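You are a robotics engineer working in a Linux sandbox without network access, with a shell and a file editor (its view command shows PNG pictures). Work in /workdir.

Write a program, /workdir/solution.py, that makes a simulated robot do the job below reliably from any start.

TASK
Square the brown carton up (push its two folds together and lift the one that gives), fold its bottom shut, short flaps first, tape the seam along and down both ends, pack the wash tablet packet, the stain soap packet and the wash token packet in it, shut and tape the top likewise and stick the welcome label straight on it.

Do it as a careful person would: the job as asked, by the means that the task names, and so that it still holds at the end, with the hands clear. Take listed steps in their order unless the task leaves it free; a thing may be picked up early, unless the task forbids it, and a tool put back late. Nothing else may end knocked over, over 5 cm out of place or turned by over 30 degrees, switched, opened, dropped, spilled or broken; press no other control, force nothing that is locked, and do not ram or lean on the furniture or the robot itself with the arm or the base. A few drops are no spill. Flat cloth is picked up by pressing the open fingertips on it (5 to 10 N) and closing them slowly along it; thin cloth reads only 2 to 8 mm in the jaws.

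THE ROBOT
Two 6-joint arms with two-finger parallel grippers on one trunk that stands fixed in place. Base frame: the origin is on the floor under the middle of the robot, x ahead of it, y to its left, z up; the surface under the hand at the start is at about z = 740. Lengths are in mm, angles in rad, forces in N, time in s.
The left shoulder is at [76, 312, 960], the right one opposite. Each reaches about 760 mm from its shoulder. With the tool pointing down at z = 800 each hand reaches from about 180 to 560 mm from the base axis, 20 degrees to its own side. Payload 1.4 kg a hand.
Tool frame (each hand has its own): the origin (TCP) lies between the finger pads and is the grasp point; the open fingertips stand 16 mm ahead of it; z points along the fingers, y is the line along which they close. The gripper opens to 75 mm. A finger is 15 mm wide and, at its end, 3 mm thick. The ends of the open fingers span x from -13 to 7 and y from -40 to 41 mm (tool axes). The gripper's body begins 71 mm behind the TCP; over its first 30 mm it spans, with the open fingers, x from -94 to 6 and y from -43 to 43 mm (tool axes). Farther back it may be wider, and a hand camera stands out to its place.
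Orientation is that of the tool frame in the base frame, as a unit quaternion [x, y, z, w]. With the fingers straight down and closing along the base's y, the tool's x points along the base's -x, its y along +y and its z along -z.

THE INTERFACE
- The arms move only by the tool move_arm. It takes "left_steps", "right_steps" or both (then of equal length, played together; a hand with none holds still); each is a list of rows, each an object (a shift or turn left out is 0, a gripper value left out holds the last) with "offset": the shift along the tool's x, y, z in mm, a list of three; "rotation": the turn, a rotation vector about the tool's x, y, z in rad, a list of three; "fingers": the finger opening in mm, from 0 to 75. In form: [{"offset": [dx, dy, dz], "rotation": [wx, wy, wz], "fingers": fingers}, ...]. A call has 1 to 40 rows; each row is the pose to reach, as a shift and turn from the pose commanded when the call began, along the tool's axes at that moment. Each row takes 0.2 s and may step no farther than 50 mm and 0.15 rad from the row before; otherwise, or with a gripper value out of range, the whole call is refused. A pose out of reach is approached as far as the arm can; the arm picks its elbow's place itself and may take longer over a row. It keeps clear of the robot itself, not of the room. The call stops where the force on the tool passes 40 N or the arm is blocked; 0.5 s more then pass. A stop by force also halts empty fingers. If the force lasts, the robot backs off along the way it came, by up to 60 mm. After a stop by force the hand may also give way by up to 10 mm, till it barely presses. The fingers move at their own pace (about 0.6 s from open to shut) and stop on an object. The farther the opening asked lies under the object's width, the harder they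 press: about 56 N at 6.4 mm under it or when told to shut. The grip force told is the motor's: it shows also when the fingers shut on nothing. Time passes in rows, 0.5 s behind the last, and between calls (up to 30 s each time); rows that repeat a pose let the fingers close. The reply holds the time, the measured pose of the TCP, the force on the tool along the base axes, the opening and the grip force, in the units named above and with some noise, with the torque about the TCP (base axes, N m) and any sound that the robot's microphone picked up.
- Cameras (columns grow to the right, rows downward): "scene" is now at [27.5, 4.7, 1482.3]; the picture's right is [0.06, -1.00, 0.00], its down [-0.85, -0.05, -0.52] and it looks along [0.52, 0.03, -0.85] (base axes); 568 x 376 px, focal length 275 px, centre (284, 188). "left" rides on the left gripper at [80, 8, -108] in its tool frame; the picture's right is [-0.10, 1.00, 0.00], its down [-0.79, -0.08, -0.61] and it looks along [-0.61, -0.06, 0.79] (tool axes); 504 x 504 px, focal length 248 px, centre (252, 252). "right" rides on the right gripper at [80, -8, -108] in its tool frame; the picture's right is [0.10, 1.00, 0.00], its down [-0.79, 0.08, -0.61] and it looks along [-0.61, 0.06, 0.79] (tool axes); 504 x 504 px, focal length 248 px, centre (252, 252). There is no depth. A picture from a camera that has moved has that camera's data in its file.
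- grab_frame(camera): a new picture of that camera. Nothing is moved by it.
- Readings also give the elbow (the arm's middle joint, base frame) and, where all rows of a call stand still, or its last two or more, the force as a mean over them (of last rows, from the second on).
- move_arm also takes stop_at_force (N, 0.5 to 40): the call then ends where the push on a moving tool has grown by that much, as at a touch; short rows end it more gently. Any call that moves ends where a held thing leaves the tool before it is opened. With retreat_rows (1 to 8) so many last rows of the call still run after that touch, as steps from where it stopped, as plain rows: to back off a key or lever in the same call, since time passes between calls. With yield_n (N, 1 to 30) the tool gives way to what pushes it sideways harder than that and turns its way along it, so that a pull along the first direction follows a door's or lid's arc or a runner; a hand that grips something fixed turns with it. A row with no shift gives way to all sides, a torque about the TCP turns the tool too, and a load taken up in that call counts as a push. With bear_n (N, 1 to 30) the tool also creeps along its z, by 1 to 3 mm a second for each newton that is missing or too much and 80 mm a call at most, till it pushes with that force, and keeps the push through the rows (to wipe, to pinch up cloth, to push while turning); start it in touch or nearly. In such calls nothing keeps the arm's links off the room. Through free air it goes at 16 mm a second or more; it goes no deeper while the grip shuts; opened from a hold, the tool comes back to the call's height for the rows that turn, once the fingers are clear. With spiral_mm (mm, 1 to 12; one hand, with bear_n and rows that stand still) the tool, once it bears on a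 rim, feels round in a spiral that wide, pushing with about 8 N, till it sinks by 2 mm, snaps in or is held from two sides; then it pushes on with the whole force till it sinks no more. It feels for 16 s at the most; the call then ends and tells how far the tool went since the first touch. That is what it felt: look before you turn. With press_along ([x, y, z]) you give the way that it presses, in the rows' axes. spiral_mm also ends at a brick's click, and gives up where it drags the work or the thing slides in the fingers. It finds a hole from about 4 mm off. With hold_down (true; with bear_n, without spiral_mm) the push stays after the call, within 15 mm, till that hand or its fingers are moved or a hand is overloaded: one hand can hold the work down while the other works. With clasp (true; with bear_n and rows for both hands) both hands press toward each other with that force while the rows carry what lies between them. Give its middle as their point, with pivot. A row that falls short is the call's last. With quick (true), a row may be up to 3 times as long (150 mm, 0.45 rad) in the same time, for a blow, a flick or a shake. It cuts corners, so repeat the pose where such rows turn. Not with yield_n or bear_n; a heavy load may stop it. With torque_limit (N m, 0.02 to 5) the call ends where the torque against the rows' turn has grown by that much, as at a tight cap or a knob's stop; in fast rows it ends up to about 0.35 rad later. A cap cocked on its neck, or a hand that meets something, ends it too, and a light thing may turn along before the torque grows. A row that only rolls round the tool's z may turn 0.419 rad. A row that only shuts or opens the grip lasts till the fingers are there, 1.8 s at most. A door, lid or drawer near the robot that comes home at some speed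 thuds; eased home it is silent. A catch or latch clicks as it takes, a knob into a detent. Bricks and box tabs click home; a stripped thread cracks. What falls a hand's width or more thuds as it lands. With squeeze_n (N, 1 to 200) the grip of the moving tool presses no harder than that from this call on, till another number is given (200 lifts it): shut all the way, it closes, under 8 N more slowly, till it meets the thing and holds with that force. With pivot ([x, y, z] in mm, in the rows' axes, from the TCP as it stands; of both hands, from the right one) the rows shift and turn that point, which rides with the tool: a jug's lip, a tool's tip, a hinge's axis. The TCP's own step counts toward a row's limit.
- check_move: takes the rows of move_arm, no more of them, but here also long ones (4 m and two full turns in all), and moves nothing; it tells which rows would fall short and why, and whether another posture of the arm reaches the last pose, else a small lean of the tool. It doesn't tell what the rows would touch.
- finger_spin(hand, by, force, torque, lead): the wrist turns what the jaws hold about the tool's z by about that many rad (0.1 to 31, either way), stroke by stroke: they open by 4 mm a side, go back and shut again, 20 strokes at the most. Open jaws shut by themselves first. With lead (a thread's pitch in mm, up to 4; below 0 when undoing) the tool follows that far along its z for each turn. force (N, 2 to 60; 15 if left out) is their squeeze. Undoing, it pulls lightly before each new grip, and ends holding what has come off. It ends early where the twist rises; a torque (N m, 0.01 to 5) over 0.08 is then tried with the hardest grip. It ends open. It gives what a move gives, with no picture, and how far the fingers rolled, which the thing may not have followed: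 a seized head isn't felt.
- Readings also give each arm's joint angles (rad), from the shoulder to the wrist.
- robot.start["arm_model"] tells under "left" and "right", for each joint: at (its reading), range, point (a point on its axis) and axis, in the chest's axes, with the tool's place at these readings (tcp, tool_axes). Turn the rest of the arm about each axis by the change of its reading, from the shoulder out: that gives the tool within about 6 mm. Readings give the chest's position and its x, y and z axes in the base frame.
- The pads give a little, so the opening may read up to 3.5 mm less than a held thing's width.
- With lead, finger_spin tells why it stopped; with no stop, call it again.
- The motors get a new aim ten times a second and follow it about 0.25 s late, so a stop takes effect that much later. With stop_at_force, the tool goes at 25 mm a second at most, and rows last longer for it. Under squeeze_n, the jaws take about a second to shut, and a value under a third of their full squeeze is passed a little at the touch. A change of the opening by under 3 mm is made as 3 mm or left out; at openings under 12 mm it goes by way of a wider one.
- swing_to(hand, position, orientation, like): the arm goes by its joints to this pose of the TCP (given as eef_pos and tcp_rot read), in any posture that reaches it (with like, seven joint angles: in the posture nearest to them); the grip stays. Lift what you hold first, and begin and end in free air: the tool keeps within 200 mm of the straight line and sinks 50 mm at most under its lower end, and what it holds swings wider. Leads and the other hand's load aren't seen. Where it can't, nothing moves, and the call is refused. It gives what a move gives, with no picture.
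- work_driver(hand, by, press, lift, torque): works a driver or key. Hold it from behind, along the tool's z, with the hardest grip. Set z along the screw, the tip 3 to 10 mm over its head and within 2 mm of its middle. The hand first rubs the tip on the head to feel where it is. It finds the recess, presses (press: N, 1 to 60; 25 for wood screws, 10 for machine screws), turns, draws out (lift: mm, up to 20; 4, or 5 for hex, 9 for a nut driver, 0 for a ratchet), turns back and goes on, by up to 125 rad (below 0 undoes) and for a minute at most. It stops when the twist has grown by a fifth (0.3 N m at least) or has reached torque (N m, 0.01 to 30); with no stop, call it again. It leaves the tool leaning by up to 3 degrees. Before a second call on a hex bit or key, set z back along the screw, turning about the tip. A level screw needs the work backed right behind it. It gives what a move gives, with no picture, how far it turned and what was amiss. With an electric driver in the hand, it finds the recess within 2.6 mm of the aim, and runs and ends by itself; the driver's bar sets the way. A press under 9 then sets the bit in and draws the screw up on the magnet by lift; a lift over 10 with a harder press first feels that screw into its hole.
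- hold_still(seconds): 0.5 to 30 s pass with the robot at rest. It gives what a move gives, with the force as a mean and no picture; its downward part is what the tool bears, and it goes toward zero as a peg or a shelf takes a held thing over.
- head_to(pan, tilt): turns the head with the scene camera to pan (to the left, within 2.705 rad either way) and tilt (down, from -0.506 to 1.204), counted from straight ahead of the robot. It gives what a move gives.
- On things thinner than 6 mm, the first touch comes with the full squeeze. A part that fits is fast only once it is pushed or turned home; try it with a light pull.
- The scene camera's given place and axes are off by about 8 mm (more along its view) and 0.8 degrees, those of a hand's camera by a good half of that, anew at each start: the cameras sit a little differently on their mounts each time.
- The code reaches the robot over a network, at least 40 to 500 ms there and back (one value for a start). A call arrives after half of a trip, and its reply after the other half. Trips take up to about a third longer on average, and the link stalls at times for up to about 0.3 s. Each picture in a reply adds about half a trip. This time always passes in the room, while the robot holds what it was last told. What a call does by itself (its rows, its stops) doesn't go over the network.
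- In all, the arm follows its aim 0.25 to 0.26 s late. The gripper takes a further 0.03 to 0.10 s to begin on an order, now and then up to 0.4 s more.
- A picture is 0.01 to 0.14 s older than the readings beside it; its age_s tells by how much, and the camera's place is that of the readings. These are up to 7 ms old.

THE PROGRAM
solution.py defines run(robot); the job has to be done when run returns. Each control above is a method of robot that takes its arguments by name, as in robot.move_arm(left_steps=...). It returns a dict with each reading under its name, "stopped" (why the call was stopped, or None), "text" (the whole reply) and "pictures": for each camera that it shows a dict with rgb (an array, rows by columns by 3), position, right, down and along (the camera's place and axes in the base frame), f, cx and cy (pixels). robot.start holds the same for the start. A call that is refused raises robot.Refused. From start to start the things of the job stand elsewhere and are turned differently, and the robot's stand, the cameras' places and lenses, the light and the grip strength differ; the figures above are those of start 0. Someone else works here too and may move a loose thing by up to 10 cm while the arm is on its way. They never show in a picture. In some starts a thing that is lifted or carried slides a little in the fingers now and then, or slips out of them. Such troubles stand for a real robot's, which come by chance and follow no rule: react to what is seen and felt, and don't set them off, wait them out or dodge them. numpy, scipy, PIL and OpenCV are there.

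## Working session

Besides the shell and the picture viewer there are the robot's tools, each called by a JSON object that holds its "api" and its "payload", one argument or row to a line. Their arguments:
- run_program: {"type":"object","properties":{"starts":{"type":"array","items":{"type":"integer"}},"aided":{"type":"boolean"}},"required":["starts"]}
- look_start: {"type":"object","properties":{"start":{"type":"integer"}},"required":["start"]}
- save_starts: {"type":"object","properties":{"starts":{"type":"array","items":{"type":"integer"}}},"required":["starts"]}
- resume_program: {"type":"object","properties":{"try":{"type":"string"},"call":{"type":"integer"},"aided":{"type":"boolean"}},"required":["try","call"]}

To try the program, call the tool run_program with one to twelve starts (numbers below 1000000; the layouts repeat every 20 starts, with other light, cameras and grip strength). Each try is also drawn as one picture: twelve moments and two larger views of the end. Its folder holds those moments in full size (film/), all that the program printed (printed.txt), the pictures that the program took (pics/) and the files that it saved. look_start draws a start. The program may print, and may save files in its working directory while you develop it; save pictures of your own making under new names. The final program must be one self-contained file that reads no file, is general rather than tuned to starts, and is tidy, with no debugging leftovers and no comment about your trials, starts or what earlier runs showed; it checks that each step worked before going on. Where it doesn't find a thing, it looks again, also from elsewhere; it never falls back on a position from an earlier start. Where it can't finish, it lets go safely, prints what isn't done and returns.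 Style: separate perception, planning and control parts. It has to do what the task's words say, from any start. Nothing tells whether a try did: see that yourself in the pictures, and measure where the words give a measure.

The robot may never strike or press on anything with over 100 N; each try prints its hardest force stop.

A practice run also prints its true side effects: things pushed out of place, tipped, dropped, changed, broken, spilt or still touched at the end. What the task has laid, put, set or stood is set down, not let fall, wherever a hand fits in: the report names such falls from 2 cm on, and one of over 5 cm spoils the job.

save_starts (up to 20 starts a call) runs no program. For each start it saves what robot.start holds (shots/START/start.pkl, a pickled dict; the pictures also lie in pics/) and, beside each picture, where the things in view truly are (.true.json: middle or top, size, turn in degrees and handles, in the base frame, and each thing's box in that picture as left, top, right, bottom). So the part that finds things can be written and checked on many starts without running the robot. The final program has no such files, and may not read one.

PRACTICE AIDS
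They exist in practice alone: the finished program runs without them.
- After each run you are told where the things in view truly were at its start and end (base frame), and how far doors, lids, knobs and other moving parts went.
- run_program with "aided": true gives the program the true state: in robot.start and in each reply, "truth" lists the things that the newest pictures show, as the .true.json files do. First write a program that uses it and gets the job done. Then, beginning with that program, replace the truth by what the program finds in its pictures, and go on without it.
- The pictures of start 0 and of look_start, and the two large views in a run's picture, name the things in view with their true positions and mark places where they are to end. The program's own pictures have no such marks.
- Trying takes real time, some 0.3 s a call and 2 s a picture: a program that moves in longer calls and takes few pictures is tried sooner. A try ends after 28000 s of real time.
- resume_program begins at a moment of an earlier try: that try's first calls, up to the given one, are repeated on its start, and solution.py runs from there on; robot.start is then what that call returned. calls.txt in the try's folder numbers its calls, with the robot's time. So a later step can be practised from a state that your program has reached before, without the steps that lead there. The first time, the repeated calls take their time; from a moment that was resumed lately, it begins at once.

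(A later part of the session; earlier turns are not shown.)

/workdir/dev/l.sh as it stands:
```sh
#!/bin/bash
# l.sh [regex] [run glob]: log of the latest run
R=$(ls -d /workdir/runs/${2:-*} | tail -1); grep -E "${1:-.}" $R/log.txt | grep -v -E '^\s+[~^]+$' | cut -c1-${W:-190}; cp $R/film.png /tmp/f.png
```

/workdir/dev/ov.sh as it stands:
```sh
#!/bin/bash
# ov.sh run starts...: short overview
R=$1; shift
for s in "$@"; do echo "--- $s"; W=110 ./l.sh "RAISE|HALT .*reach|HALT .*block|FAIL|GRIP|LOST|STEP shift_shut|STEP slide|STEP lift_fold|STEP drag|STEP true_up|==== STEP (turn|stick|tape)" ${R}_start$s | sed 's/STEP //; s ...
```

{"api": "run_program", "payload": {
  "starts": [45,37,38,40,41,43],
  "aided": true
}}

```text
start 45: the program ran to its end; ended at 378 s after 242 calls; force stops 0; side effects: none; picture: runs/109_start45/film.png
truly, at the start (base frame, mm): brown carton middle [345.0, 70.0, 742.0], turned -90.0 degrees; wash tablet packet middle [429.0, 314.0, 758.0], turned -83.0 degrees; brown carton inside top [300.0, 70.0, 818.0], turned -90.0 degrees; stain soap packet middle [321.0, 269.0, 755.0], turned 101.0 degrees; wash token packet middle [545.0, 335.0, 755.0], turned 8.0 degrees; welcome label middle [440.0, -285.0, 815.0], turned -90.0 degrees; brown carton back bottom flap middle [256.0, -80.0, 751.0], turned to 0.0 degrees (shut 90.0, open 0.0); brown carton back wall middle [345.0, -80.0, 751.0], turned to 178.0 degrees (shut 90.0, open 0.0); brown carton front bottom flap middle [256.0, 70.0, 742.0], turned to 0.0 degrees (shut 90.0, open 0.0); brown carton left bottom flap middle [260.0, 105.0, 748.0], turned to 0.0 degrees (shut 90.0, open 0.0); brown carton left wall middle [345.0, 105.0, 748.0], turned to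 2.0 degrees (shut 90.0, open 0.0); brown carton back top flap middle [434.0, -80.0, 751.0], turned to 0.0 degrees (shut 90.0, open 0.0); brown carton front top flap middle [434.0, 70.0, 742.0], turned to 0.0 degrees (shut 90.0, open 0.0); brown carton left top flap middle [430.0, 105.0, 748.0], turned to 0.0 degrees (shut 90.0, open 0.0); label feeder middle [466.0, -285.0, 777.0], turned -90.0 degrees; leaflet middle [684.0, 50.0, 873.0], turned -90.0 degrees
truly, at the end (base frame, mm): brown carton middle [293.0, 92.0, 742.0], turned -92.0 degrees; wash tablet packet middle [455.0, 313.0, 758.0], turned -84.0 degrees; brown carton inside top [248.0, 94.0, 819.0], turned -92.0 degrees; stain soap packet middle [319.0, 394.0, 755.0], turned 100.0 degrees; wash token packet middle [453.0, 416.0, 755.0], turned 8.0 degrees; welcome label middle [440.0, -285.0, 815.0], turned -90.0 degrees; red tape gun middle [354.0, -438.0, 769.0], turned -2.0 degrees; label feeder middle [466.0, -285.0, 777.0], turned -90.0 degrees
truly, parts that move: brown carton back bottom flap turns from 90 (shut) to 0 (open) degrees: 0 at the start, 0 to 0.6 on the way, 0.5 at the end; brown carton back wall turns from 90 (shut) to 0 (open) degrees: 178 at the start, 166.2 to 178 on the way, 177.8 at the end; brown carton front bottom flap turns from 90 (shut) to 0 (open) degrees: 0 at the start, 0 to 0.2 on the way, 0.2 at the end; brown carton left bottom flap turns from 90 (shut) to 0 (open) degrees: 0 at the start, 0 to 0.3 on the way, 0.2 at the end; brown carton left wall turns from 90 (shut) to 0 (open) degrees: 2 at the start, 2 to 13.7 on the way, 2.2 at the end; brown carton back top flap turns from 90 (shut) to 0 (open) degrees: 0 at the start, 0 to 0.1 on the way, 0.1 at the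 end; brown carton front top flap turns from 90 (shut) to 0 (open) degrees: 0 at the start, 0 to 0.3 on the way, 0.3 at the end; brown carton left top flap turns from 90 (shut) to 0 (open) degrees: 0 at the start, 0 to 0.4 on the way, 0.1 at the end
Trouble (square the carton up): a move ended early: left hand out of reach, approached as far as the arm can: row 1 (row 1: the arm would meet the robot's body; short by 3.0 mm and 0.017 rad).
Trouble (stand the carton up): the right hand has no posture for the step.
Trouble (stand the carton up): the left hand has no posture for the step.
Trouble (stand the carton up): the left hand has no posture for the step.
Trouble (stand the carton up): the left hand has no posture for the step.
Not done: stand the carton up

start 37: the program ran to its end; ended at 1551 s after 943 calls; force stops 0; side effects: none; picture: runs/109_start37/film.png
truly, at the start (base frame, mm): brown carton middle [419.0, 190.0, 742.0], turned -68.0 degrees; wash tablet packet middle [661.0, 489.0, 758.0], turned -91.0 degrees; brown carton inside top [378.0, 173.0, 818.0], turned -68.0 degrees; stain soap packet middle [718.0, 378.0, 755.0], turned 92.0 degrees; wash token packet middle [619.0, 268.0, 755.0], turned 148.0 degrees; welcome label middle [607.0, -177.0, 815.0], turned -66.0 degrees; brown carton back bottom flap middle [394.0, 18.0, 751.0], turned to 0.0 degrees (shut 90.0, open 0.0); brown carton left wall middle [406.0, 223.0, 748.0], turned to 2.0 degrees (shut 90.0, open 0.0); brown carton left bottom flap middle [327.0, 190.0, 748.0], turned to 0.0 degrees (shut 90.0, open 0.0); brown carton front bottom flap middle [337.0, 156.0, 742.0], turned to 0.0 degrees (shut 90.0, open 0.0); brown carton left top flap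 middle [484.0, 255.0, 748.0], turned to 0.0 degrees (shut 90.0, open 0.0); brown carton back wall middle [476.0, 51.0, 751.0], turned to 178.0 degrees (shut 90.0, open 0.0); brown carton front top flap middle [501.0, 224.0, 742.0], turned to 0.0 degrees (shut 90.0, open 0.0); brown carton back top flap middle [558.0, 85.0, 751.0], turned to 0.0 degrees (shut 90.0, open 0.0); label feeder middle [631.0, -167.0, 777.0], turned -66.0 degrees
truly, at the end (base frame, mm): welcome label middle [444.0, 102.0, 845.0], turned -73.0 degrees; brown carton back top flap middle [441.0, 109.0, 843.0], turned to 90.3 degrees (shut 90.0, open 0.0); brown carton back wall middle [430.0, 145.0, 792.0], turned to 92.6 degrees (shut 90.0, open 0.0); red tape gun middle [596.0, -379.0, 769.0], turned -19.0 degrees
truly, parts that move: brown carton back bottom flap turns from 90 (shut) to 0 (open) degrees: 0 at the start, -3.5 to 90.3 on the way, 90 at the end; brown carton left wall turns from 90 (shut) to 0 (open) degrees: 2 at the start, 2 to 135 on the way, 87.4 at the end; brown carton left bottom flap turns from 90 (shut) to 0 (open) degrees: 0 at the start, -0.8 to 161.5 on the way, 89.7 at the end; brown carton front bottom flap turns from 90 (shut) to 0 (open) degrees: 0 at the start, 0 to 90.3 on the way, 90 at the end; brown carton left top flap turns from 90 (shut) to 0 (open) degrees: 0 at the start, -0.3 to 162.7 on the way, 92.6 at the end; brown carton back wall turns from 90 (shut) to 0 (open) degrees: 178 at the start, 45 to 178 on the way, 92.6 at the end; brown carton front top flap turns from 90 (shut) to 0 (open) degrees: 0 at the start, -2.4 to 90.4 on the way, 90.2 at the end; brown carton back top flap turns from 90 (shut) to 0 (open) degrees: 0 at the start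, -1.2 to 90.4 on the way, 90.3 at the end
Trouble (fold the bottom shut): a long flap has not stayed bent.
Trouble (fold the top shut): a long flap has not stayed bent.
Done.

start 38: the program ran to its end; ended at 1213 s after 768 calls; force stops 0; side effects: none; picture: runs/109_start38/film.png
truly, at the start (base frame, mm): brown carton middle [416.0, 54.0, 742.0], turned -64.0 degrees; wash tablet packet middle [472.0, 404.0, 758.0], turned 29.0 degrees; brown carton inside top [376.0, 35.0, 818.0], turned -64.0 degrees; stain soap packet middle [348.0, 387.0, 755.0], turned -90.0 degrees; wash token packet middle [355.0, 242.0, 755.0], turned 94.0 degrees; welcome label middle [584.0, -263.0, 815.0], turned -73.0 degrees; brown carton left bottom flap middle [324.0, 49.0, 748.0], turned to 0.0 degrees (shut 90.0, open 0.0); brown carton front bottom flap middle [336.0, 15.0, 742.0], turned to 0.0 degrees (shut 90.0, open 0.0); brown carton left wall middle [401.0, 86.0, 748.0], turned to 2.0 degrees (shut 90.0, open 0.0); brown carton back bottom flap middle [402.0, -119.0, 751.0], turned to 0.0 degrees (shut 90.0, open 0.0); brown carton back wall middle [481.0, -81.0, 751.0], turned to 178.0 degrees (shut 90.0, open 0.0); brown carton left top flap middle [477.0, 123.0, 748.0], turned to 0.0 degrees (shut 90.0, open 0.0); brown carton front top flap middle [496.0, 93.0, 742.0], turned to 0.0 degrees (shut 90.0, open 0.0); brown carton back top flap middle [561.0, -42.0, 751.0], turned to 0.0 degrees (shut 90.0, open 0.0)
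truly, at the end (base frame, mm): brown carton middle [409.0, 174.0, 792.0], turned 16.0 degrees; welcome label middle [423.0, 133.0, 845.0], turned -74.0 degrees; red tape gun middle [516.0, -473.0, 769.0], turned -26.0 degrees; brown carton front top flap middle [419.0, 137.0, 843.0], turned to 90.4 degrees (shut 90.0, open 0.0); brown carton left top flap middle [362.0, 82.0, 835.0], turned to 95.6 degrees (shut 90.0, open 0.0)
truly, parts that move: brown carton left bottom flap turns from 90 (shut) to 0 (open) degrees: 0 at the start, 0 to 166 on the way, 89.9 at the end; brown carton front bottom flap turns from 90 (shut) to 0 (open) degrees: 0 at the start, 0 to 90.5 on the way, 90.1 at the end; brown carton left wall turns from 90 (shut) to 0 (open) degrees: 2 at the start, 2 to 135 on the way, 87.4 at the end; brown carton back bottom flap turns from 90 (shut) to 0 (open) degrees: 0 at the start, -2.4 to 90.5 on the way, 90 at the end; brown carton back wall turns from 90 (shut) to 0 (open) degrees: 178 at the start, 45 to 178 on the way, 92.6 at the end; brown carton left top flap turns from 90 (shut) to 0 (open) degrees: 0 at the start, 0 to 167.7 on the way, 95.6 at the end; brown carton front top flap turns from 90 (shut) to 0 (open) degrees: 0 at the start, -2.4 to 90.5 on the way, 90.4 at the end; brown carton back top flap turns from 90 (shut) to 0 (open) degrees: 0 at the start, -2.7 to 90.5 on the way, 90.2 at the end
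Done.

start 40: the program ran to its end; ended at 1353 s after 847 calls; force stops 0; side effects: none; picture: runs/109_start40/film.png
truly, at the start (base frame, mm): brown carton middle [422.0, -38.0, 742.0], turned 7.0 degrees; wash tablet packet middle [613.0, 256.0, 758.0], turned -152.0 degrees; brown carton inside top [427.0, -82.0, 818.0], turned 7.0 degrees; stain soap packet middle [381.0, 224.0, 755.0], turned -80.0 degrees; wash token packet middle [487.0, 267.0, 755.0], turned -64.0 degrees; welcome label middle [566.0, -255.0, 815.0], turned -84.0 degrees; brown carton left bottom flap middle [396.0, -126.0, 748.0], turned to 0.0 degrees (shut 90.0, open 0.0); brown carton left wall middle [387.0, -42.0, 748.0], turned to 2.0 degrees (shut 90.0, open 0.0); brown carton front bottom flap middle [432.0, -126.0, 742.0], turned to 0.0 degrees (shut 90.0, open 0.0); brown carton left top flap middle [377.0, 42.0, 748.0], turned to 0.0 degrees (shut 90.0, open 0.0); brown carton front top flap middle [412.0, 50.0, 742.0], turned to 0.0 degrees (shut 90.0, open 0.0); brown carton back bottom flap middle [581.0, -109.0, 751.0], turned to 0.0 degrees (shut 90.0, open 0.0); brown carton back wall middle [571.0, -21.0, 751.0], turned to 178.0 degrees (shut 90.0, open 0.0); brown carton back top flap middle [560.0, 67.0, 751.0], turned to 0.0 degrees (shut 90.0, open 0.0); label feeder middle [592.0, -252.0, 777.0], turned -84.0 degrees; brown carton right top flap middle [596.0, 67.0, 744.0], turned to -0.0 degrees (shut 90.0, open 0.0)
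truly, at the end (base frame, mm): brown carton middle [429.0, 167.0, 792.0], turned 17.0 degrees; welcome label middle [441.0, 127.0, 845.0], turned -74.0 degrees; red tape gun middle [423.0, -508.0, 769.0], turned -5.0 degrees; brown carton front top flap middle [440.0, 130.0, 843.0], turned to 90.4 degrees (shut 90.0, open 0.0); label feeder middle [592.0, -252.0, 777.0], turned -84.0 degrees
truly, parts that move: brown carton left bottom flap turns from 90 (shut) to 0 (open) degrees: 0 at the start, -0.7 to 171.4 on the way, 89.9 at the end; brown carton left wall turns from 90 (shut) to 0 (open) degrees: 2 at the start, 2 to 135 on the way, 87.4 at the end; brown carton front bottom flap turns from 90 (shut) to 0 (open) degrees: 0 at the start, -0.8 to 90.5 on the way, 90 at the end; brown carton left top flap turns from 90 (shut) to 0 (open) degrees: 0 at the start, 0 to 168.6 on the way, 96.4 at the end; brown carton front top flap turns from 90 (shut) to 0 (open) degrees: 0 at the start, -2.7 to 90.5 on the way, 90.4 at the end; brown carton back bottom flap turns from 90 (shut) to 0 (open) degrees: 0 at the start, -2.8 to 90.5 on the way, 90 at the end; brown carton back wall turns from 90 (shut) to 0 (open) degrees: 178 at the start, 45 to 178 on the way, 92.6 at the end; brown carton back top flap turns from 90 (shut) to 0 (open) degrees: 0 at the start, -3 to 90.4 on the way, 90.2 at the end
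Done.

start 41: the program ran to its end; ended at 1213 s after 784 calls; force stops 0; side effects: wc label is still touched; picture: runs/109_start41/film.png
truly, at the start (base frame, mm): brown carton middle [287.0, 55.0, 742.0], turned -76.0 degrees; wash tablet packet middle [471.0, 342.0, 758.0], turned 126.0 degrees; brown carton inside top [244.0, 44.0, 818.0], turned -76.0 degrees; stain soap packet middle [250.0, 331.0, 755.0], turned -26.0 degrees; wash token packet middle [440.0, 140.0, 755.0], turned 70.0 degrees; welcome label middle [464.0, -340.0, 815.0], turned -85.0 degrees; brown carton back wall middle [324.0, -90.0, 751.0], turned to 178.0 degrees (shut 90.0, open 0.0); brown carton back bottom flap middle [238.0, -112.0, 751.0], turned to 0.0 degrees (shut 90.0, open 0.0); brown carton front bottom flap middle [201.0, 33.0, 742.0], turned to 0.0 degrees (shut 90.0, open 0.0); brown carton left wall middle [278.0, 89.0, 748.0], turned to 2.0 degrees (shut 90.0, open 0.0); brown carton back top flap middle [410.0, -68.0, 751.0], turned to 0.0 degrees (shut 90.0, open 0.0); brown carton left bottom flap middle [196.0, 68.0, 748.0], turned to 0.0 degrees (shut 90.0, open 0.0); brown carton front top flap middle [373.0, 77.0, 742.0], turned to 0.0 degrees (shut 90.0, open 0.0); brown carton left top flap middle [360.0, 110.0, 748.0], turned to 0.0 degrees (shut 90.0, open 0.0); label feeder middle [490.0, -338.0, 777.0], turned -85.0 degrees; leaflet middle [664.0, 40.0, 873.0], turned -94.0 degrees
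truly, at the end (base frame, mm): brown carton middle [447.0, 151.0, 792.0], turned -43.0 degrees; welcome label middle [417.0, -430.0, 1077.0], turned -12.0 degrees; label feeder middle [490.0, -338.0, 777.0], turned -85.0 degrees; red tape gun middle [432.0, -518.0, 769.0], turned -7.0 degrees; brown carton left top flap middle [344.0, 145.0, 835.0], turned to 95.7 degrees (shut 90.0, open 0.0); brown carton front top flap middle [420.0, 124.0, 843.0], turned to 90.4 degrees (shut 90.0, open 0.0); brown carton left wall middle [315.0, 170.0, 792.0], turned to 87.4 degrees (shut 90.0, open 0.0)
truly, parts that move: brown carton back wall turns from 90 (shut) to 0 (open) degrees: 178 at the start, 45 to 178 on the way, 92.6 at the end; brown carton back bottom flap turns from 90 (shut) to 0 (open) degrees: 0 at the start, -3.4 to 90.5 on the way, 90 at the end; brown carton front bottom flap turns from 90 (shut) to 0 (open) degrees: 0 at the start, 0 to 90.4 on the way, 90 at the end; brown carton left wall turns from 90 (shut) to 0 (open) degrees: 2 at the start, 2 to 135 on the way, 87.4 at the end; brown carton back top flap turns from 90 (shut) to 0 (open) degrees: 0 at the start, -2.7 to 90.4 on the way, 90.3 at the end; brown carton left bottom flap turns from 90 (shut) to 0 (open) degrees: 0 at the start, -0.1 to 165.1 on the way, 89.9 at the end; brown carton front top flap turns from 90 (shut) to 0 (open) degrees: 0 at the start, -2 to 90.5 on the way, 90.4 at the end; brown carton left top flap turns from 90 (shut) to 0 (open) degrees: 0 at the start, 0 to 169.7 on the way, 95.7 at the end
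Trouble (stick the label on): the right hand has no posture for the step.
Trouble (stick the label on): the right hand has no posture for the step.
Trouble (stick the label on): the right hand has no posture for the step.
Trouble (stick the label on): the right hand has no posture for the step.
Not done: stick the label on

start 43: the program ran to its end; ended at 1482 s after 790 calls; force stops 0; side effects: none; picture: runs/109_start43/film.png
truly, at the start (base frame, mm): brown carton middle [343.0, 122.0, 742.0], turned -92.0 degrees; wash tablet packet middle [589.0, 393.0, 758.0], turned 78.0 degrees; brown carton inside top [298.0, 124.0, 818.0], turned -92.0 degrees; stain soap packet middle [597.0, 152.0, 755.0], turned -116.0 degrees; wash token packet middle [431.0, 313.0, 755.0], turned -158.0 degrees; welcome label middle [426.0, -238.0, 815.0], turned -89.0 degrees; brown carton back bottom flap middle [249.0, -25.0, 751.0], turned to 0.0 degrees (shut 90.0, open 0.0); brown carton back wall middle [338.0, -28.0, 751.0], turned to 178.0 degrees (shut 90.0, open 0.0); brown carton left bottom flap middle [259.0, 160.0, 748.0], turned to 0.0 degrees (shut 90.0, open 0.0); brown carton back top flap middle [427.0, -30.0, 751.0], turned to 0.0 degrees (shut 90.0, open 0.0); brown carton left wall middle [344.0, 157.0, 748.0], turned to 2.0 degrees (shut 90.0, open 0.0); brown carton front bottom flap middle [254.0, 125.0, 742.0], turned to 0.0 degrees (shut 90.0, open 0.0); brown carton left top flap middle [429.0, 155.0, 748.0], turned to 0.0 degrees (shut 90.0, open 0.0); brown carton front top flap middle [431.0, 119.0, 742.0], turned to 0.0 degrees (shut 90.0, open 0.0); label feeder middle [452.0, -238.0, 777.0], turned -89.0 degrees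; red tape gun middle [397.0, -412.0, 769.0], turned -12.0 degrees
truly, at the end (base frame, mm): brown carton middle [389.0, 161.0, 792.0], turned 14.0 degrees; welcome label middle [402.0, 124.0, 845.0], turned -75.0 degrees; red tape gun middle [395.0, -414.0, 769.0], turned -12.0 degrees; label feeder middle [452.0, -238.0, 777.0], turned -89.0 degrees; brown carton front top flap middle [398.0, 124.0, 843.0], turned to 90.4 degrees (shut 90.0, open 0.0); brown carton left top flap middle [339.0, 71.0, 835.0], turned to 95.9 degrees (shut 90.0, open 0.0)
truly, parts that move: brown carton back bottom flap turns from 90 (shut) to 0 (open) degrees: 0 at the start, -2.6 to 90.4 on the way, 90 at the end; brown carton back wall turns from 90 (shut) to 0 (open) degrees: 178 at the start, 52.2 to 178 on the way, 92.6 at the end; brown carton left bottom flap turns from 90 (shut) to 0 (open) degrees: 0 at the start, 0 to 163.3 on the way, 89.9 at the end; brown carton back top flap turns from 90 (shut) to 0 (open) degrees: 0 at the start, -2.2 to 90.4 on the way, 90.2 at the end; brown carton left wall turns from 90 (shut) to 0 (open) degrees: 2 at the start, 2 to 127.8 on the way, 87.4 at the end; brown carton front bottom flap turns from 90 (shut) to 0 (open) degrees: 0 at the start, -0.2 to 90.4 on the way, 90 at the end; brown carton left top flap turns from 90 (shut) to 0 (open) degrees: 0 at the start, 0 to 168.4 on the way, 95.9 at the end; brown carton front top flap turns from 90 (shut) to 0 (open) degrees: 0 at the start, -2.7 to 90.5 on the way, 90.4 at the end
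Done.
```

```bash
cd /workdir/dev; ./ov.sh 109 45 37 38 40 41 43; W=170 ./l.sh "." 109_start45 | tail -70
```

```text
--- 45
slide_flat lift_fold slide_flat lift_fold HALT left hand out of reach, approached as far as the arm can: row 1 (row 1: the arm would meet the robot's RAISE a move ended early: left hand out of reach, approached as far as the arm can: row 1 (row 1: the arm woul slide_flat lift_fold SEE carton 0.00 LOST [75 0 0 0 0] err [291 17 -92] z746 W2 SEE carton 0.00 LOST [75 0 0 0 0] SEE carton 0.00 LOST [75 0 0 0 0] err [291 17 -92] z746 W2 RAISE the right hand has no posture for the step path:1119 < ways:2106 < <lambda>:2376 < approach:2186 < tip_u SEE carton 0.00 LOST [66 0 0 0 0] err [291 17 -92] z747 W2 RAISE the left hand has no posture for the step path:1119 < ways:2106 < <lambda>:2376 < approach:2186 < tip_up SEE carton 0.00 LOST [64 0 0 0 0] err [291 17 -92] z746 W2 RAISE the left hand has no posture for the step path:1119 < ways:2106 < <lambda>:2376 < approach:2186 < tip_up SEE carton 0.00
--- 37
drag_packet wash tablet packet drag_packet stain soap packet slide_flat lift_fold slide_flat lift_fold true_up RAISE a long flap has not stayed bent fold_long_flap:2542 < fold_shut:2484 < step:3082 < attempt:2839 < run:30 =tape the bottom G -1.0 tilt 89.7 true 91 =turn the carton over shift_shut RAISE a long flap has not stayed bent fold_long_flap:2542 < fold_shut:2484 < step:3082 < attempt:2839 < run:30 =tape the top G -0.3 tilt 90.4 true 91 =stick the label on shift_shut shift_shut 
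--- 38
slide_flat lift_fold true_up =tape the bottom G 0.2 tilt 90.3 true 90 =turn the carton over shift_shut =tape the top G 0.4 tilt 90.9 true 90 =stick the label on shift_shut 
--- 40
slide_flat lift_fold true_up =tape the bottom G 0.8 tilt 91.0 true 90 =turn the carton over shift_shut shift_shut =tape the top G 1.0 tilt 91.4 true 90 =stick the label on shift_shut shift_shut 
--- 41
slide_flat lift_fold true_up =tape the bottom G -0.3 tilt 89.2 true 88 =turn the carton over shift_shut shift_shut =tape the top G -0.6 tilt 89.9 true 89 =stick the label on shift_shut shift_shut shift_shut shift_shut shift_shut RAISE the right hand has no posture for the step path:1119 < ways:2106 < <lambda>:2774 < approach:2186 < lay_l RAISE the right hand has no posture for the step path:1119 < ways:2106 < <lambda>:2774 < approach:2186 < lay_l RAISE the right hand has no posture for the step path:1119 < ways:2106 < <lambda>:2774 < approach:2186 < lay_l RAISE the right hand has no posture for the step path:1119 < ways:2106 < <lambda>:2774 < approach:2186 < lay_l
--- 43
slide_flat lift_fold true_up =tape the bottom G 0.0 tilt 90.3 true 90 =turn the carton over shift_shut =tape the top G 0.4 tilt 90.5 true 90 =stick the label on shift_shut shift_shut 
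   #190 t294 r [297 -10 887] lag [ 0  1 -4] F [ 1  0 -1] w 0.0 m0.78
   #191 t296 l [300 209 740] lag [ -2 -10   8] F [-1 -2  3] w 0.0 m0.66
   #191 t296 r [294 -50 883] lag [-2  1 -3] F [-2  0 -1] w 0.0 m0.79
   #192 t297 l [299 242 764] lag [-3 -2 -2] F [ 0 -1 -2] w 0.0 m0.72
   #192 t297 r [290 -86 905] lag [-2  0 -4] F [-1  1 -1] w 0.0 m0.76
      box [291  17 -92] z746 tilt0 up90 W2 
   #193 t300 r [ 293 -299 1010] lag [ 0  1 -2] F [-1  3 -1] w 0.0 m0.17
      box [291  17 -92] z747 tilt0 up90 W2 
   #194 t302 l [ 309  302 1014] lag [ 1  0 -1] F [-1 -1 -2] w 0.0 m0.22
      box [291  17 -92] z746 tilt0 up90 W2 
SEE #197 carton 0.00 LOST [75  0  0  0  0] err [291  17 -92] z746 W2 
   #198 t306 l [ 388  425 1106] lag [-3 -1 -4] F [1 0 1] w 0.0 m0.52
      box [291  17 -92] z747 tilt0 up90 W2 
   #199 t309 r [ 375 -424 1100] lag [-2  1 -3] F [-2  0 -4] w 0.0 m0.46
SEE #200 carton 0.00 LOST [75  0  0  0  0]
   #201 t313 l [426 130 967] lag [0 2 3] F [1 1 0] w 0.0 m0.67
      box [291  17 -92] z746 tilt0 up90 W2 
SEE #203 carton 0.00 LOST [75  0  0  0  0] err [291  17 -92] z746 W2 
   #204 t318 l [282 -29 986] lag [ 2 -1 -1] F [ 0  3 -2] w 0.0 m0.53
      box [291  17 -92] z747 tilt0 up90 W2 
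SEE #206 carton 1.41 [302  74 -90] [68  0  0  0  0] err [11.  57.3  1.5] z747 W2 
CK 3-square 207
   cpu 14
==== STEP stand the carton up #207
STEP tip_up
   #209 t325 l [ 391  426 1106] lag [-1  0 -3] F [ 0  0 -2] w 0.0 m0.52
   #210 t329 r [165  24 908] lag [0 2 3] F [0 0 2] w 43.7 m0.47
SEE #212 carton 1.38 [244   7 -92] [66  0  0  0  0] err [-46.5 -10.   -0.2] z747 W2 
RAISE the right hand has no posture for the step path:1119 < ways:2106 < <lambda>:2376 < approach:2186 < tip_up:2376 < stand_up:2359 < step:3082 < attempt:2839 < run:3087
PRINT Trouble (stand the carton up): the right hand has no posture for the step.
STEP recover
   #213 t332 r [167  24 908] lag [-1 -1 -1] F [ 0  0 -1] w 43.7 m0.47
   #214 t334 r [154   7 940] lag [ 0 -1 -2] F [1 2 0] w 43.7 m0.51
   #215 t336 l [ 309  301 1016] lag [1 0 1] F [2 1 1] w 0.0 m0.23
   #216 t340 r [ 292 -300 1012] lag [-1  0  0] F [ 1 -1  2] w 43.7 m0.16
SEE #219 carton 0.00 LOST [66  0  0  0  0] err [291  17 -92] z747 W2 
   #220 t344 l [ 389  426 1106] lag [-2  0 -3] F [-2  0 -2] w 0.0 m0.52
   #221 t347 r [ 376 -424 1102] lag [-1  1 -2] F [-1  0 -2] w 43.7 m0.46
SEE #222 carton 1.58 [227  10 -93] [64  0  0  0  0]
STEP tip_up
RAISE the left hand has no posture for the step path:1119 < ways:2106 < <lambda>:2376 < approach:2186 < tip_up:2376 < stand_up:2359 < step:3082 < attempt:2839 < run:3087 
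PRINT Trouble (stand the carton up): the left hand has no posture for the step.
STEP recover
   #224 t352 l [ 310  301 1017] lag [ 2 -1  1] F [1 0 1] w 0.0 m0.23
      box [290  17 -92] z746 tilt0 up90 W2 
   #225 t354 r [ 294 -301 1014] lag [ 1 -2  2] F [1 0 0] w 43.7 m0.16
      box [291  17 -92] z746 tilt0 up90 W2 
SEE #228 carton 0.00 LOST [64  0  0  0  0] err [291  17 -92] z746 W2 
   #229 t359 l [ 389  426 1108] lag [-2  0 -2] F [-1  1 -2] w 0.0 m0.52
      box [291  17 -92] z747 tilt0 up90 W2 
   #230 t361 r [ 376 -425 1102] lag [-1  0 -1] F [ 2 -1  2] w 43.7 m0.46
SEE #231 carton 1.52 [224  10 -92] [64  0  0  0  0]
STEP tip_up
RAISE the left hand has no posture for the step path:1119 < ways:2106 < <lambda>:2376 < approach:2186 < tip_up:2376 < stand_up:2359 < step:3082 < attempt:2839 < run:3087 
PRINT Trouble (stand the carton up): the left hand has no posture for the step.
STEP recover
   #233 t366 l [ 310  303 1015] lag [ 2  1 -1] F [2 0 1] w 0.0 m0.23
      box [290  17 -92] z746 tilt0 up90 W2 
   #234 t368 r [ 294 -300 1012] lag [2 0 1] F [-1  1 -1] w 43.7 m0.17
      box [291  17 -92] z746 tilt0 up90 W2 
SEE #237 carton 0.00 LOST [64  0  0  0  0] err [291  17 -92] z746 W2 
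   #238 t373 l [ 391  426 1109] lag [-1  0  0] F [-2  1 -2] w 0.0 m0.51
      box [291  17 -92] z747 tilt0 up90 W2 
   #239 t376 r [ 375 -426 1102] lag [-3 -1 -1] F [1 0 1] w 43.7 m0.45
SEE #240 carton 1.54 [224  10 -92] [64  0  0  0  0]
STEP tip_up
RAISE the left hand has no posture for the step path:1119 < ways:2106 < <lambda>:2376 < approach:2186 < tip_up:2376 < stand_up:2359 < step:3082 < attempt:2839 < run:3087 
PRINT Trouble (stand the carton up): the left hand has no posture for the step.
PRINT Not done: stand the carton up
FINAL {'carton': ([293.0, 92.0, 742.0], -92.0), 'wash tablet packet': ([455.0, 313.0, 758.0], -84.0), 'stain soap packet': ([319.0, 394.0, 755.0], 100.0), 'wash token pac
```

View /workdir/runs/109_start45/film.png

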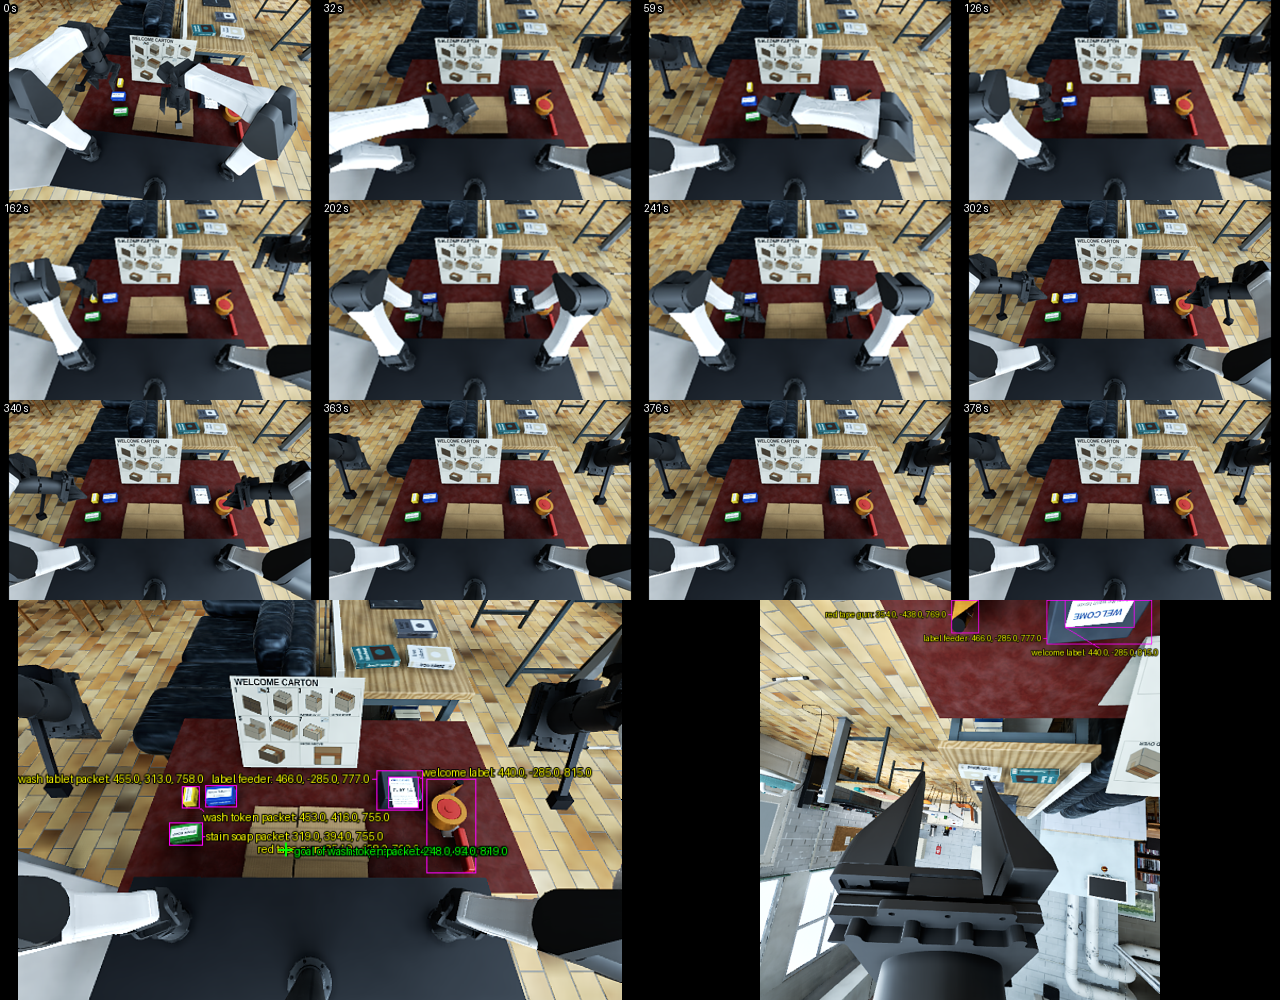

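```bash
cd /workdir/dev; W=150 ./l.sh "." 109_start45 | awk '/==== STEP square/,/CK 3/' | cut -c1-130 | head -190
```

```text
==== STEP square the carton up #89
STEP slide_flat
   #91 t174 l [435 140 802] lag [ 0 -1  2] F [-5  2  0] w 23.5 m0.56
      box [345  -5 -90] z747 tilt0 up90 W2 
   #92 t177 r [ 267 -141  801] lag [ 1 -1  1] F [-2 -1  0] w 0.0 m0.70
SEE #95 carton 1.73 [348   2 -90] [2 0 0 0 0] err [ 3.4  7.1 -0.3] z747 W2 
   #96 t180 l [436 141 753] lag [ 2 -1  3] F [0 0 0] w 0.0 m0.59
   #96 t180 r [ 264 -138  752] lag [1 0 2] F [-2 -2  0] w 0.0 m0.81
   #97 t183 l [383 162 747] lag [ 23 -11  12] F [ 4 -1  6] w 0.0 m0.71
   #97 t183 r [ 223 -123  750] lag [13  3  5] F [ 2 -2  8] w 0.0 m0.84
      box [302  13 -88] z747 tilt0 up90 W2 
   #98 t185 l [381 162 794] lag [-2  1 -3] F [ 0 -1  0] w 0.0 m0.68
   #98 t185 r [ 222 -124  798] lag [-1 -1 -2] F [ 0  0 -1] w 0.0 m0.73
      box [301  13 -88] z747 tilt0 up90 W2 
SEE #101 carton 1.70 [306  21 -89] [2 0 0 0 0] err [ 4.   8.  -0.6] z747 W2 
CK slide_flat 102
STEP lift_fold 
   #103 t190 l [302 221 798] lag [ 0  0 -2] F [ 2 -1 -1] w 0.0 m0.65
   #104 t192 r [ 289 -181  799] lag [ 0  0 -1] F [0 0 0] w 0.0 m0.63
SEE #107 carton 1.78 [306  18 -88] [2 0 0 0 0] err [4.2 5.4 0.1] z746 W2 
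   #108 t196 l [301 221 741] lag [2 2 1] F [-2  1  6] w 0.0 m0.60
   #108 t196 r [ 290 -185  740] lag [-2 -1  0] F [-1  2  0] w 0.0 m0.62
      box [302  13 -88] z746 tilt0 up90 W2 
   #109 t197 l [301 221 741] lag [ 3 -3  7] F [1 1 4] w 0.0 m0.60
   #109 t197 r [ 291 -185  739] lag [1 4 5] F [ 0 -1  5] w 0.0 m0.62
   #110 t198 l [298 219 743] lag [-1  0 -1] F [ 1  1 -1] w 0.0 m0.59
   #110 t198 r [ 291 -184  743] lag [-1  0 -3] F [0 0 0] w 0.0 m0.62
   #111 t199 l [299 205 743] lag [0 0 0] F [1 0 0] w 0.0 m0.57
   #111 t199 r [ 292 -181  746] lag [-1 -2 -2] F [ 1 -1 -2] w 0.0 m0.62
   #112 t200 l [300 208 741] lag [ 2 -2  6] F [-2  0  6] w 0.0 m0.57
   #112 t200 r [ 293 -176  746] lag [ 0 -1 -1] F [ 1 -1 -2] w 0.0 m0.62
   #113 t201 l [300 208 741] lag [ 2 -2  6] F [-1  1  4] w 0.0 m0.57
   #113 t201 r [ 292 -171  746] lag [ 1  0 -1] F [ 0 -1  1] w 0.0 m0.61
   #114 t202 l [300 208 741] lag [ 2 -2  6] F [-2  0  5] w 0.0 m0.57
   #114 t202 r [ 291 -165  746] lag [ 0 -1 -1] F [0 0 0] w 0.0 m0.60
      box [301  17 -89] z746 tilt0 up90 W2 
   #115 t203 l [299 207 741] lag [4 1 5] F [0 5 7] w 0.0 m0.57
   #115 t203 r [ 289 -165  748] lag [ 0 -5 -4] F [-1  0  0] w 0.0 m0.60
   #116 t204 l [299 207 741] lag [5 7 1] F [0 8 4] w 0.0 m0.57
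   #116 t204 r [ 290 -164  749] lag [  2 -11  -7] F [-1 -4  0] w 0.0 m0.60
   #117 t205 l [299 206 741] lag [ 7 12 -2] F [-1  7  5] w 0.0 m0.57
   #117 t205 r [ 289 -163  748] lag [  3 -18 -11] F [ 0 -8  2] w 0.0 m0.60
      box [300  18 -90] z746 tilt0 up90 W2 
   #118 t206 l [299 206 742] lag [ 8 18 -5] F [ 0 10  5] w 0.0 m0.57
   #118 t206 r [ 287 -162  749] lag [  3 -25 -18] F [  0 -11   0] w 0.0 m0.60
      box [298  18 -91] z746 tilt0 up90 W2 
   #119 t207 l [294 191 749] lag [4 5 0] F [2 0 1] w 0.0 m0.56
   #119 t207 r [ 286 -139  771] lag [ 0 -4 -6] F [ 0  1 -2] w 0.0 m0.61
      box [297   4 -89] z746 tilt0 up90 W2 
   #120 t208 l [290 186 749] lag [0 2 0] F [-1  0  0] w 0.0 m0.56
   #120 t208 r [ 288 -132  781] lag [ 2 -1  0] F [ 2 -1 -1] w 0.0 m0.60
      box [296   3 -88] z746 tilt0 up90 W2 
   #121 t209 l [290 186 749] lag [0 2 0] F [-1  1  0] w 0.0 m0.56
   #121 t209 r [ 285 -121  788] lag [ 1  0 -1] F [ 1  0 -2] w 0.0 m0.59
   #122 t211 l [291 189 748] lag [-2 -5  5] F [ 0 -1  1] w 0.0 m0.57
   #122 t211 r [ 289 -113  813] lag [ 0  0 -2] F [-1  0 -2] w 0.0 m0.62
   #123 t214 l [292 192 747] lag [-3 -8  7] F [1 1 3] w 0.0 m0.57
   #123 t214 r [ 292 -135  752] lag [1 3 6] F [-2 -1  6] w 0.0 m0.59
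   #124 t215 l [293 200 740] lag [ -4 -11   8] F [ 0 -3  2] w 0.0 m0.57
   #124 t215 r [ 294 -140  747] lag [-1 14 12] F [1 1 4] w 0.0 m0.59
      box [296   3 -88] z748 tilt2 up90 W2 
   #125 t216 l [291 234 764] lag [-1 -1 -1] F [ 0  0 -1] w 0.0 m0.62
   #125 t216 r [ 294 -175  771] lag [-2  0 -1] F [ 0  2 -1] w 0.0 m0.62
      box [296   1 -88] z746 tilt0 up90 W2 
   #126 t219 r [ 292 -301 1008] lag [ 0 -2 -4] F [ 1  2 -2] w 0.0 m0.17
      box [296   1 -88] z747 tilt0 up90 W2 
   #127 t221 l [ 307  302 1013] lag [-1  0 -3] F [0 0 0] w 0.0 m0.23
      box [296   1 -88] z746 tilt0 up90 W2 
SEE #130 carton 1.90 [303   5 -88] [2 0 0 0 0] err [6.5 4.7 0. ] z746 W2 
STEP slide_flat
CK slide_flat 131
STEP lift_fold 
   #132 t226 l [297 208 801] lag [1 2 1] F [1 1 0] w 0.0 m0.60
      box [296   1 -88] z747 tilt0 up90 W2 
   #133 t228 r [ 289 -197  803] lag [ 0 -1  3] F [ 1 -1  1] w 0.0 m0.66
      box [296   1 -88] z746 tilt0 up90 W2 
SEE #136 carton 1.81 [299   5 -88] [2 0 0 0 0] err [3.1 4.8 0.4] z746 W2 
   #137 t232 l [293 206 741] lag [1 0 1] F [0 0 2] w 0.0 m0.54
   #137 t232 r [ 288 -196  741] lag [1 0 1] F [-1 -1  1] w 0.0 m0.61
   #138 t233 l [294 207 741] lag [ 4 -4  7] F [2 2 4] w 0.0 m0.54
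   #138 t233 r [ 287 -197  739] lag [1 4 5] F [ 0 -2  3] w 0.0 m0.62
   #139 t234 l [290 206 742] lag [-2  0 -1] F [ 0  0 -4] w 0.0 m0.54
   #139 t234 r [ 284 -197  742] lag [-3  0 -1] F [ 0  0 -2] w 0.0 m0.61
   #140 t235 l [292 192 744] lag [0 0 0] F [ 0  2 -2] w 0.0 m0.53
   #140 t235 r [ 288 -193  743] lag [ 0  0 -2] F [ 2 -2 -2] w 0.0 m0.62
   #141 t236 l [293 195 741] lag [ 3 -2  6] F [0 2 7] w 0.0 m0.52
   #141 t236 r [ 288 -188  743] lag [ 0  0 -2] F [ 0  0 -2] w 0.0 m0.61
   #142 t237 l [293 194 741] lag [ 2 -3  6] F [0 2 6] w 0.0 m0.52
   #142 t237 r [ 285 -185  744] lag [-1  0 -1] F [0 0 0] w 0.0 m0.60
   #143 t238 l [293 194 741] lag [ 2 -3  6] F [0 1 4] w 0.0 m0.52
   #143 t238 r [ 288 -178  743] lag [ 1 -1 -1] F [ 1 -1  0] w 0.0 m0.60
      box [296   4 -88] z746 tilt0 up90 W2 
   #144 t239 l [293 193 741] lag [4 0 5] F [0 4 4] w 0.0 m0.52
   #144 t239 r [ 285 -179  745] lag [ 1 -5 -4] F [-2  0  0] w 0.0 m0.60
      box [295   4 -89] z746 tilt0 up90 W2 
   #145 t240 l [293 193 741] lag [5 6 1] F [0 6 6] w 0.0 m0.52
   #145 t240 r [ 285 -178  746] lag [  3 -12  -8] F [ 1 -4 -1] w 0.0 m0.60
   #146 t241 l [292 193 741] lag [ 6 11 -2] F [0 5 4] w 0.0 m0.52
   #146 t241 r [ 287 -177  746] lag [  7 -19 -12] F [  1 -10  -1] w 0.0 m0.60
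   #147 t242 l [292 193 741] lag [ 7 16 -6] F [-1  5  4] w 0.0 m0.52
   #147 t242 r [ 285 -176  747] lag [  9 -26 -19] F [  1 -10  -1] w 0.0 m0.59
      box [294   4 -89] z746 tilt0 up90 W2 
   HALT left hand out of reach, approached as far as the arm can: row 1 (row 1: the arm would meet the robot's body; short by 3.0 
RAISE a move ended early: left hand out of reach, approached as far as the arm can: row 1 (row 1: the arm would meet the robot's b
PRINT Trouble (square the carton up): a move ended early: left hand out of reach, approached as far as the arm can: row 1 (row 1: 
STEP recover
   #148 t243 l [293 192 747] lag [ 0 -2  6] F [0 4 7] w 18.2 m0.52
      box [299  -6 -91] z750 tilt3 up90 W3 
   #149 t245 l [288 214 775] lag [-1  5 -5] F [ 0  1 -2] w 19.9 m0.54
      box [295  16 -91] z768 tilt8 up96 W3 
   #150 t246 r [ 282 -169  749] lag [ 1 -4 -3] F [ 0 -2 -1] w 19.9 m0.59
      box [296  20 -92] z768 tilt9 up98 W3 
   #151 t248 r [ 276 -180  790] lag [-2  3  0] F [ 1  0 -2] w 19.9 m0.61
      box [294  20 -93] z746 tilt0 up90 W2 
   #153 t251 r [ 292 -299 1008] lag [-1  1 -3] F [-1  3 -2] w 19.9 m0.17
      box [294  20 -93] z747 tilt0 up90 W2 
   #155 t254 l [ 309  304 1014] lag [ 2  3 -2] F [ 1 -2  0] w 19.9 m0.22
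      box [294  20 -93] z746 tilt0 up90 W2 
SEE #158 carton 1.91 [300  25 -93] [2 0 0 0 0] err [ 6.5  4.7 -0. ] z746 W2 
STEP slide_flat
CK slide_flat 160
STEP lift_fold 
   #161 t258 l [312 228 804] lag [2 2 4] F [0 1 2] w 0.0 m0.75
      box [294  20 -93] z747 tilt0 up90 W2 
   #162 t261 r [ 292 -175  802] lag [2 1 2] F [1 0 1] w 0.0 m0.74
      box [294  20 -93] z746 tilt0 up90 W2 
SEE #165 carton 1.81 [297  26 -92] [2 0 0 0 0] err [3.2 5.3 0.7] z746 W2 
   #166 t264 l [305 227 741] lag [0 1 1] F [-1  0  1] w 0.0 m0.68
   #166 t264 r [ 289 -175  741] lag [-1  1  1] F [-2  0  2] w 0.0 m0.72
   #167 t266 l [305 226 741] lag [ 1 -5  7] F [1 1 4] w 0.0 m0.68
   #167 t266 r [ 291 -178  738] lag [2 3 5] F [0 0 2] w 0.0 m0.72
   #168 t267 l [304 226 742] lag [-1  0 -1] F [ 2  0 -1] w 0.0 m0.68
   #168 t267 r [ 288 -176  742] lag [-2 -1 -2] F [ 2  1 -1] w 0.0 m0.71
   #169 t268 l [304 213 743] lag [-1  0  0] F [ 0  1 -1] w 0.0 m0.65
   #169 t268 r [ 290 -172  744] lag [-1 -2 -2] F [ 0 -1 -1] w 0.0 m0.71
   #170 t269 l [305 216 741] lag [ 1 -2  6] F [-3 -1  7] w 0.0 m0.66
   #170 t269 r [ 290 -167  745] lag [ 0 -1 -1] F [ 1 -1 -2] w 0.0 m0.71
   #171 t270 l [304 215 741] lag [ 1 -3  6] F [-1  0  4] w 0.0 m0.66
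   #171 t270 r [ 289 -162  745] lag [-1  0  0] F [0 0 0] w 0.0 m0.71
   #172 t271 l [304 215 741] lag [ 1 -3  6] F [-1  0  3] w 0.0 m0.66
   #172 t271 r [ 291 -157  745] lag [ 0 -1  0] F [ 1 -2  0] w 0.0 m0.71
      box [294  24 -93] z746 tilt0 up90 W2 
   #173 t272 l [304 214 741] lag [4 1 5] F [0 3 5] w 0.0 m0.66
   #173 t272 r [ 291 -158  746] lag [ 0 -5 -4] F [-3  0  0] w 0.0 m0.71
      box [294  25 -93] z746 tilt0 up90 W2 
   #174 t273 l [304 214 741] lag [6 7 2] F [0 6 5] w 0.0 m0.66
   #174 t273 r [ 291 -156  747] lag [  0 -11  -8] F [ 0 -4 -1] w 0.0 m0.70
      box [294  25 -92] z746 tilt0 up90 W2 
   #175 t274 l [304 214 741] lag [ 9 13 -2] F [0 8 6] w 0.0 m0.66
   #175 t274 r [ 290 -155  747] lag [  0 -18 -13] F [ 0 -8 -1] w 0.0 m0.70
   #176 t275 l [303 213 741] lag [11 18 -5] F [-1  8  5] w 0.0 m0.66
   #176 t275 r [ 289 -155  749] lag [ -1 -25 -19] F [  0 -10  -1] w 0.0 m0.70
      box [291  25 -92] z747 tilt0 up90 W2 
   #177 t276 l [303 213 741] lag [12 20 -7] F [ 0 10  6] w 0.0 m0.66
   #177 t276 r [ 288 -154  757] lag [ -1 -27 -21] F [  0 -11   0] w 0.0 m0.70
      box [291  25 -92] z751 tilt0 up90 W5 
   #178 t277 l [303 213 742] lag [13 22 -8] F [0 9 6] w 0.0 m0.66
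   #178 t277 r [ 290 -153  767] lag [ -1 -28 -22] F [  0 -10  -1] w 0.0 m0.71
      box [292  26 -92] z756 tilt0 up90 W10 
   #179 t278 l [303 213 741] lag [13 22 -8] F [-1 10  6] w 0.0 m0.66
   #179 t278 r [ 291 -151  778] lag [  0 -28 -20] F [  2 -11   1] w 0.0 m0.71
      box [293  27 -92] z762 tilt0 up90 W14 
   #180 t280 l [302 208 743] lag [8 7 0] F [0 1 2] w 0.0 m0.66
   #180 t280 r [ 292 -127  817] lag [ 0 -5 -6] F [-1  1  0] w 0.0 m0.74
      box [291  18 -92] z747 tilt0 up90 W2 
   #181 t281 l [300 208 741] lag [ 2 -1  3] F [-1  1  3] w 0.0 m0.65
   #181 t281 r [ 292 -110  844] lag [-1 -1 -2] F [ 1 -1  0] w 0.0 m0.78
      box [291  17 -92] z746 tilt0 up90 W2 
   #182 t283 l [300 208 741] lag [ 1 -3  4] F [0 0 3] w 0.0 m0.65
   #182 t283 r [293 -83 864] lag [-1 -2 -3] F [-1  0 -1] w 0.0 m0.81
   #183 t284 l [300 208 741] lag [ 1 -3  4] F [ 0 -1  2] w 0.0 m0.65
   #183 t284 r [295 -48 878] lag [ 0 -2 -2] F [2 0 0] w 0.0 m0.82
      box [291  17 -92] z747 tilt0 up90 W2 
   #184 t286 l [300 208 741] lag [ 1 -3  4] F [0 0 2] w 0.0 m0.65
   #184 t286 r [295 -10 883] lag [-1 -2 -1] F [-1 -1  1] w 0.0 m0.82
   #185 t288 l [300 208 741] lag [ 1 -3  4] F [-1 -1  1] w 0.0 m0.65
   #185 t288 r [296  25 881] lag [-1 -2  1] F [ 0 -1  1] w 0.0 m0.82
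   #186 t289 l [300 208 741] lag [ 1 -3  4] F [-1  0  2] w 0.0 m0.65
   #186 t289 r [297  55 871] lag [-1 -2  0] F [-1 -1  1] w 0.0 m0.84
   #187 t290 l [300 208 741] lag [ 1 -3  4] F [0 1 2] w 0.0 m0.65
   #187 t290 r [297  81 857] lag [-1 -1  1] F [ 0 -1  1] w 0.0 m0.82
   #188 t292 l [300 209 740] lag [ -2 -10   8] F [ 0 -2  3] w 0.0 m0.65
   #188 t292 r [301  57 875] lag [ 1  1 -1] F [ 0  0 -2] w 0.0 m0.83
   #189 t293 l [300 209 740] lag [ -2 -10   8] F [ 0 -2  3] w 0.0 m0.66
   #189 t293 r [299  25 884] lag [ 1  1 -3] F [1 1 0] w 0.0 m0.79
   #190 t294 l [300 209 740] lag [ -2 -10   8] F [ 0 -2  3] w 0.0 m0.66
   #190 t294 r [297 -10 887] lag [ 0  1 -4] F [ 1  0 -1] w 0.0 m0.78
   #191 t296 l [300 209 740] lag [ -2 -10   8] F [-1 -2  3] w 0.0 m0.66
   #191 t296 r [294 -50 883] lag [-2  1 -3] F [-2  0 -1] w 0.0 m0.79
   #192 t297 l [299 242 764] lag [-3 -2 -2] F [ 0 -1 -2] w 0.0 m0.72
```

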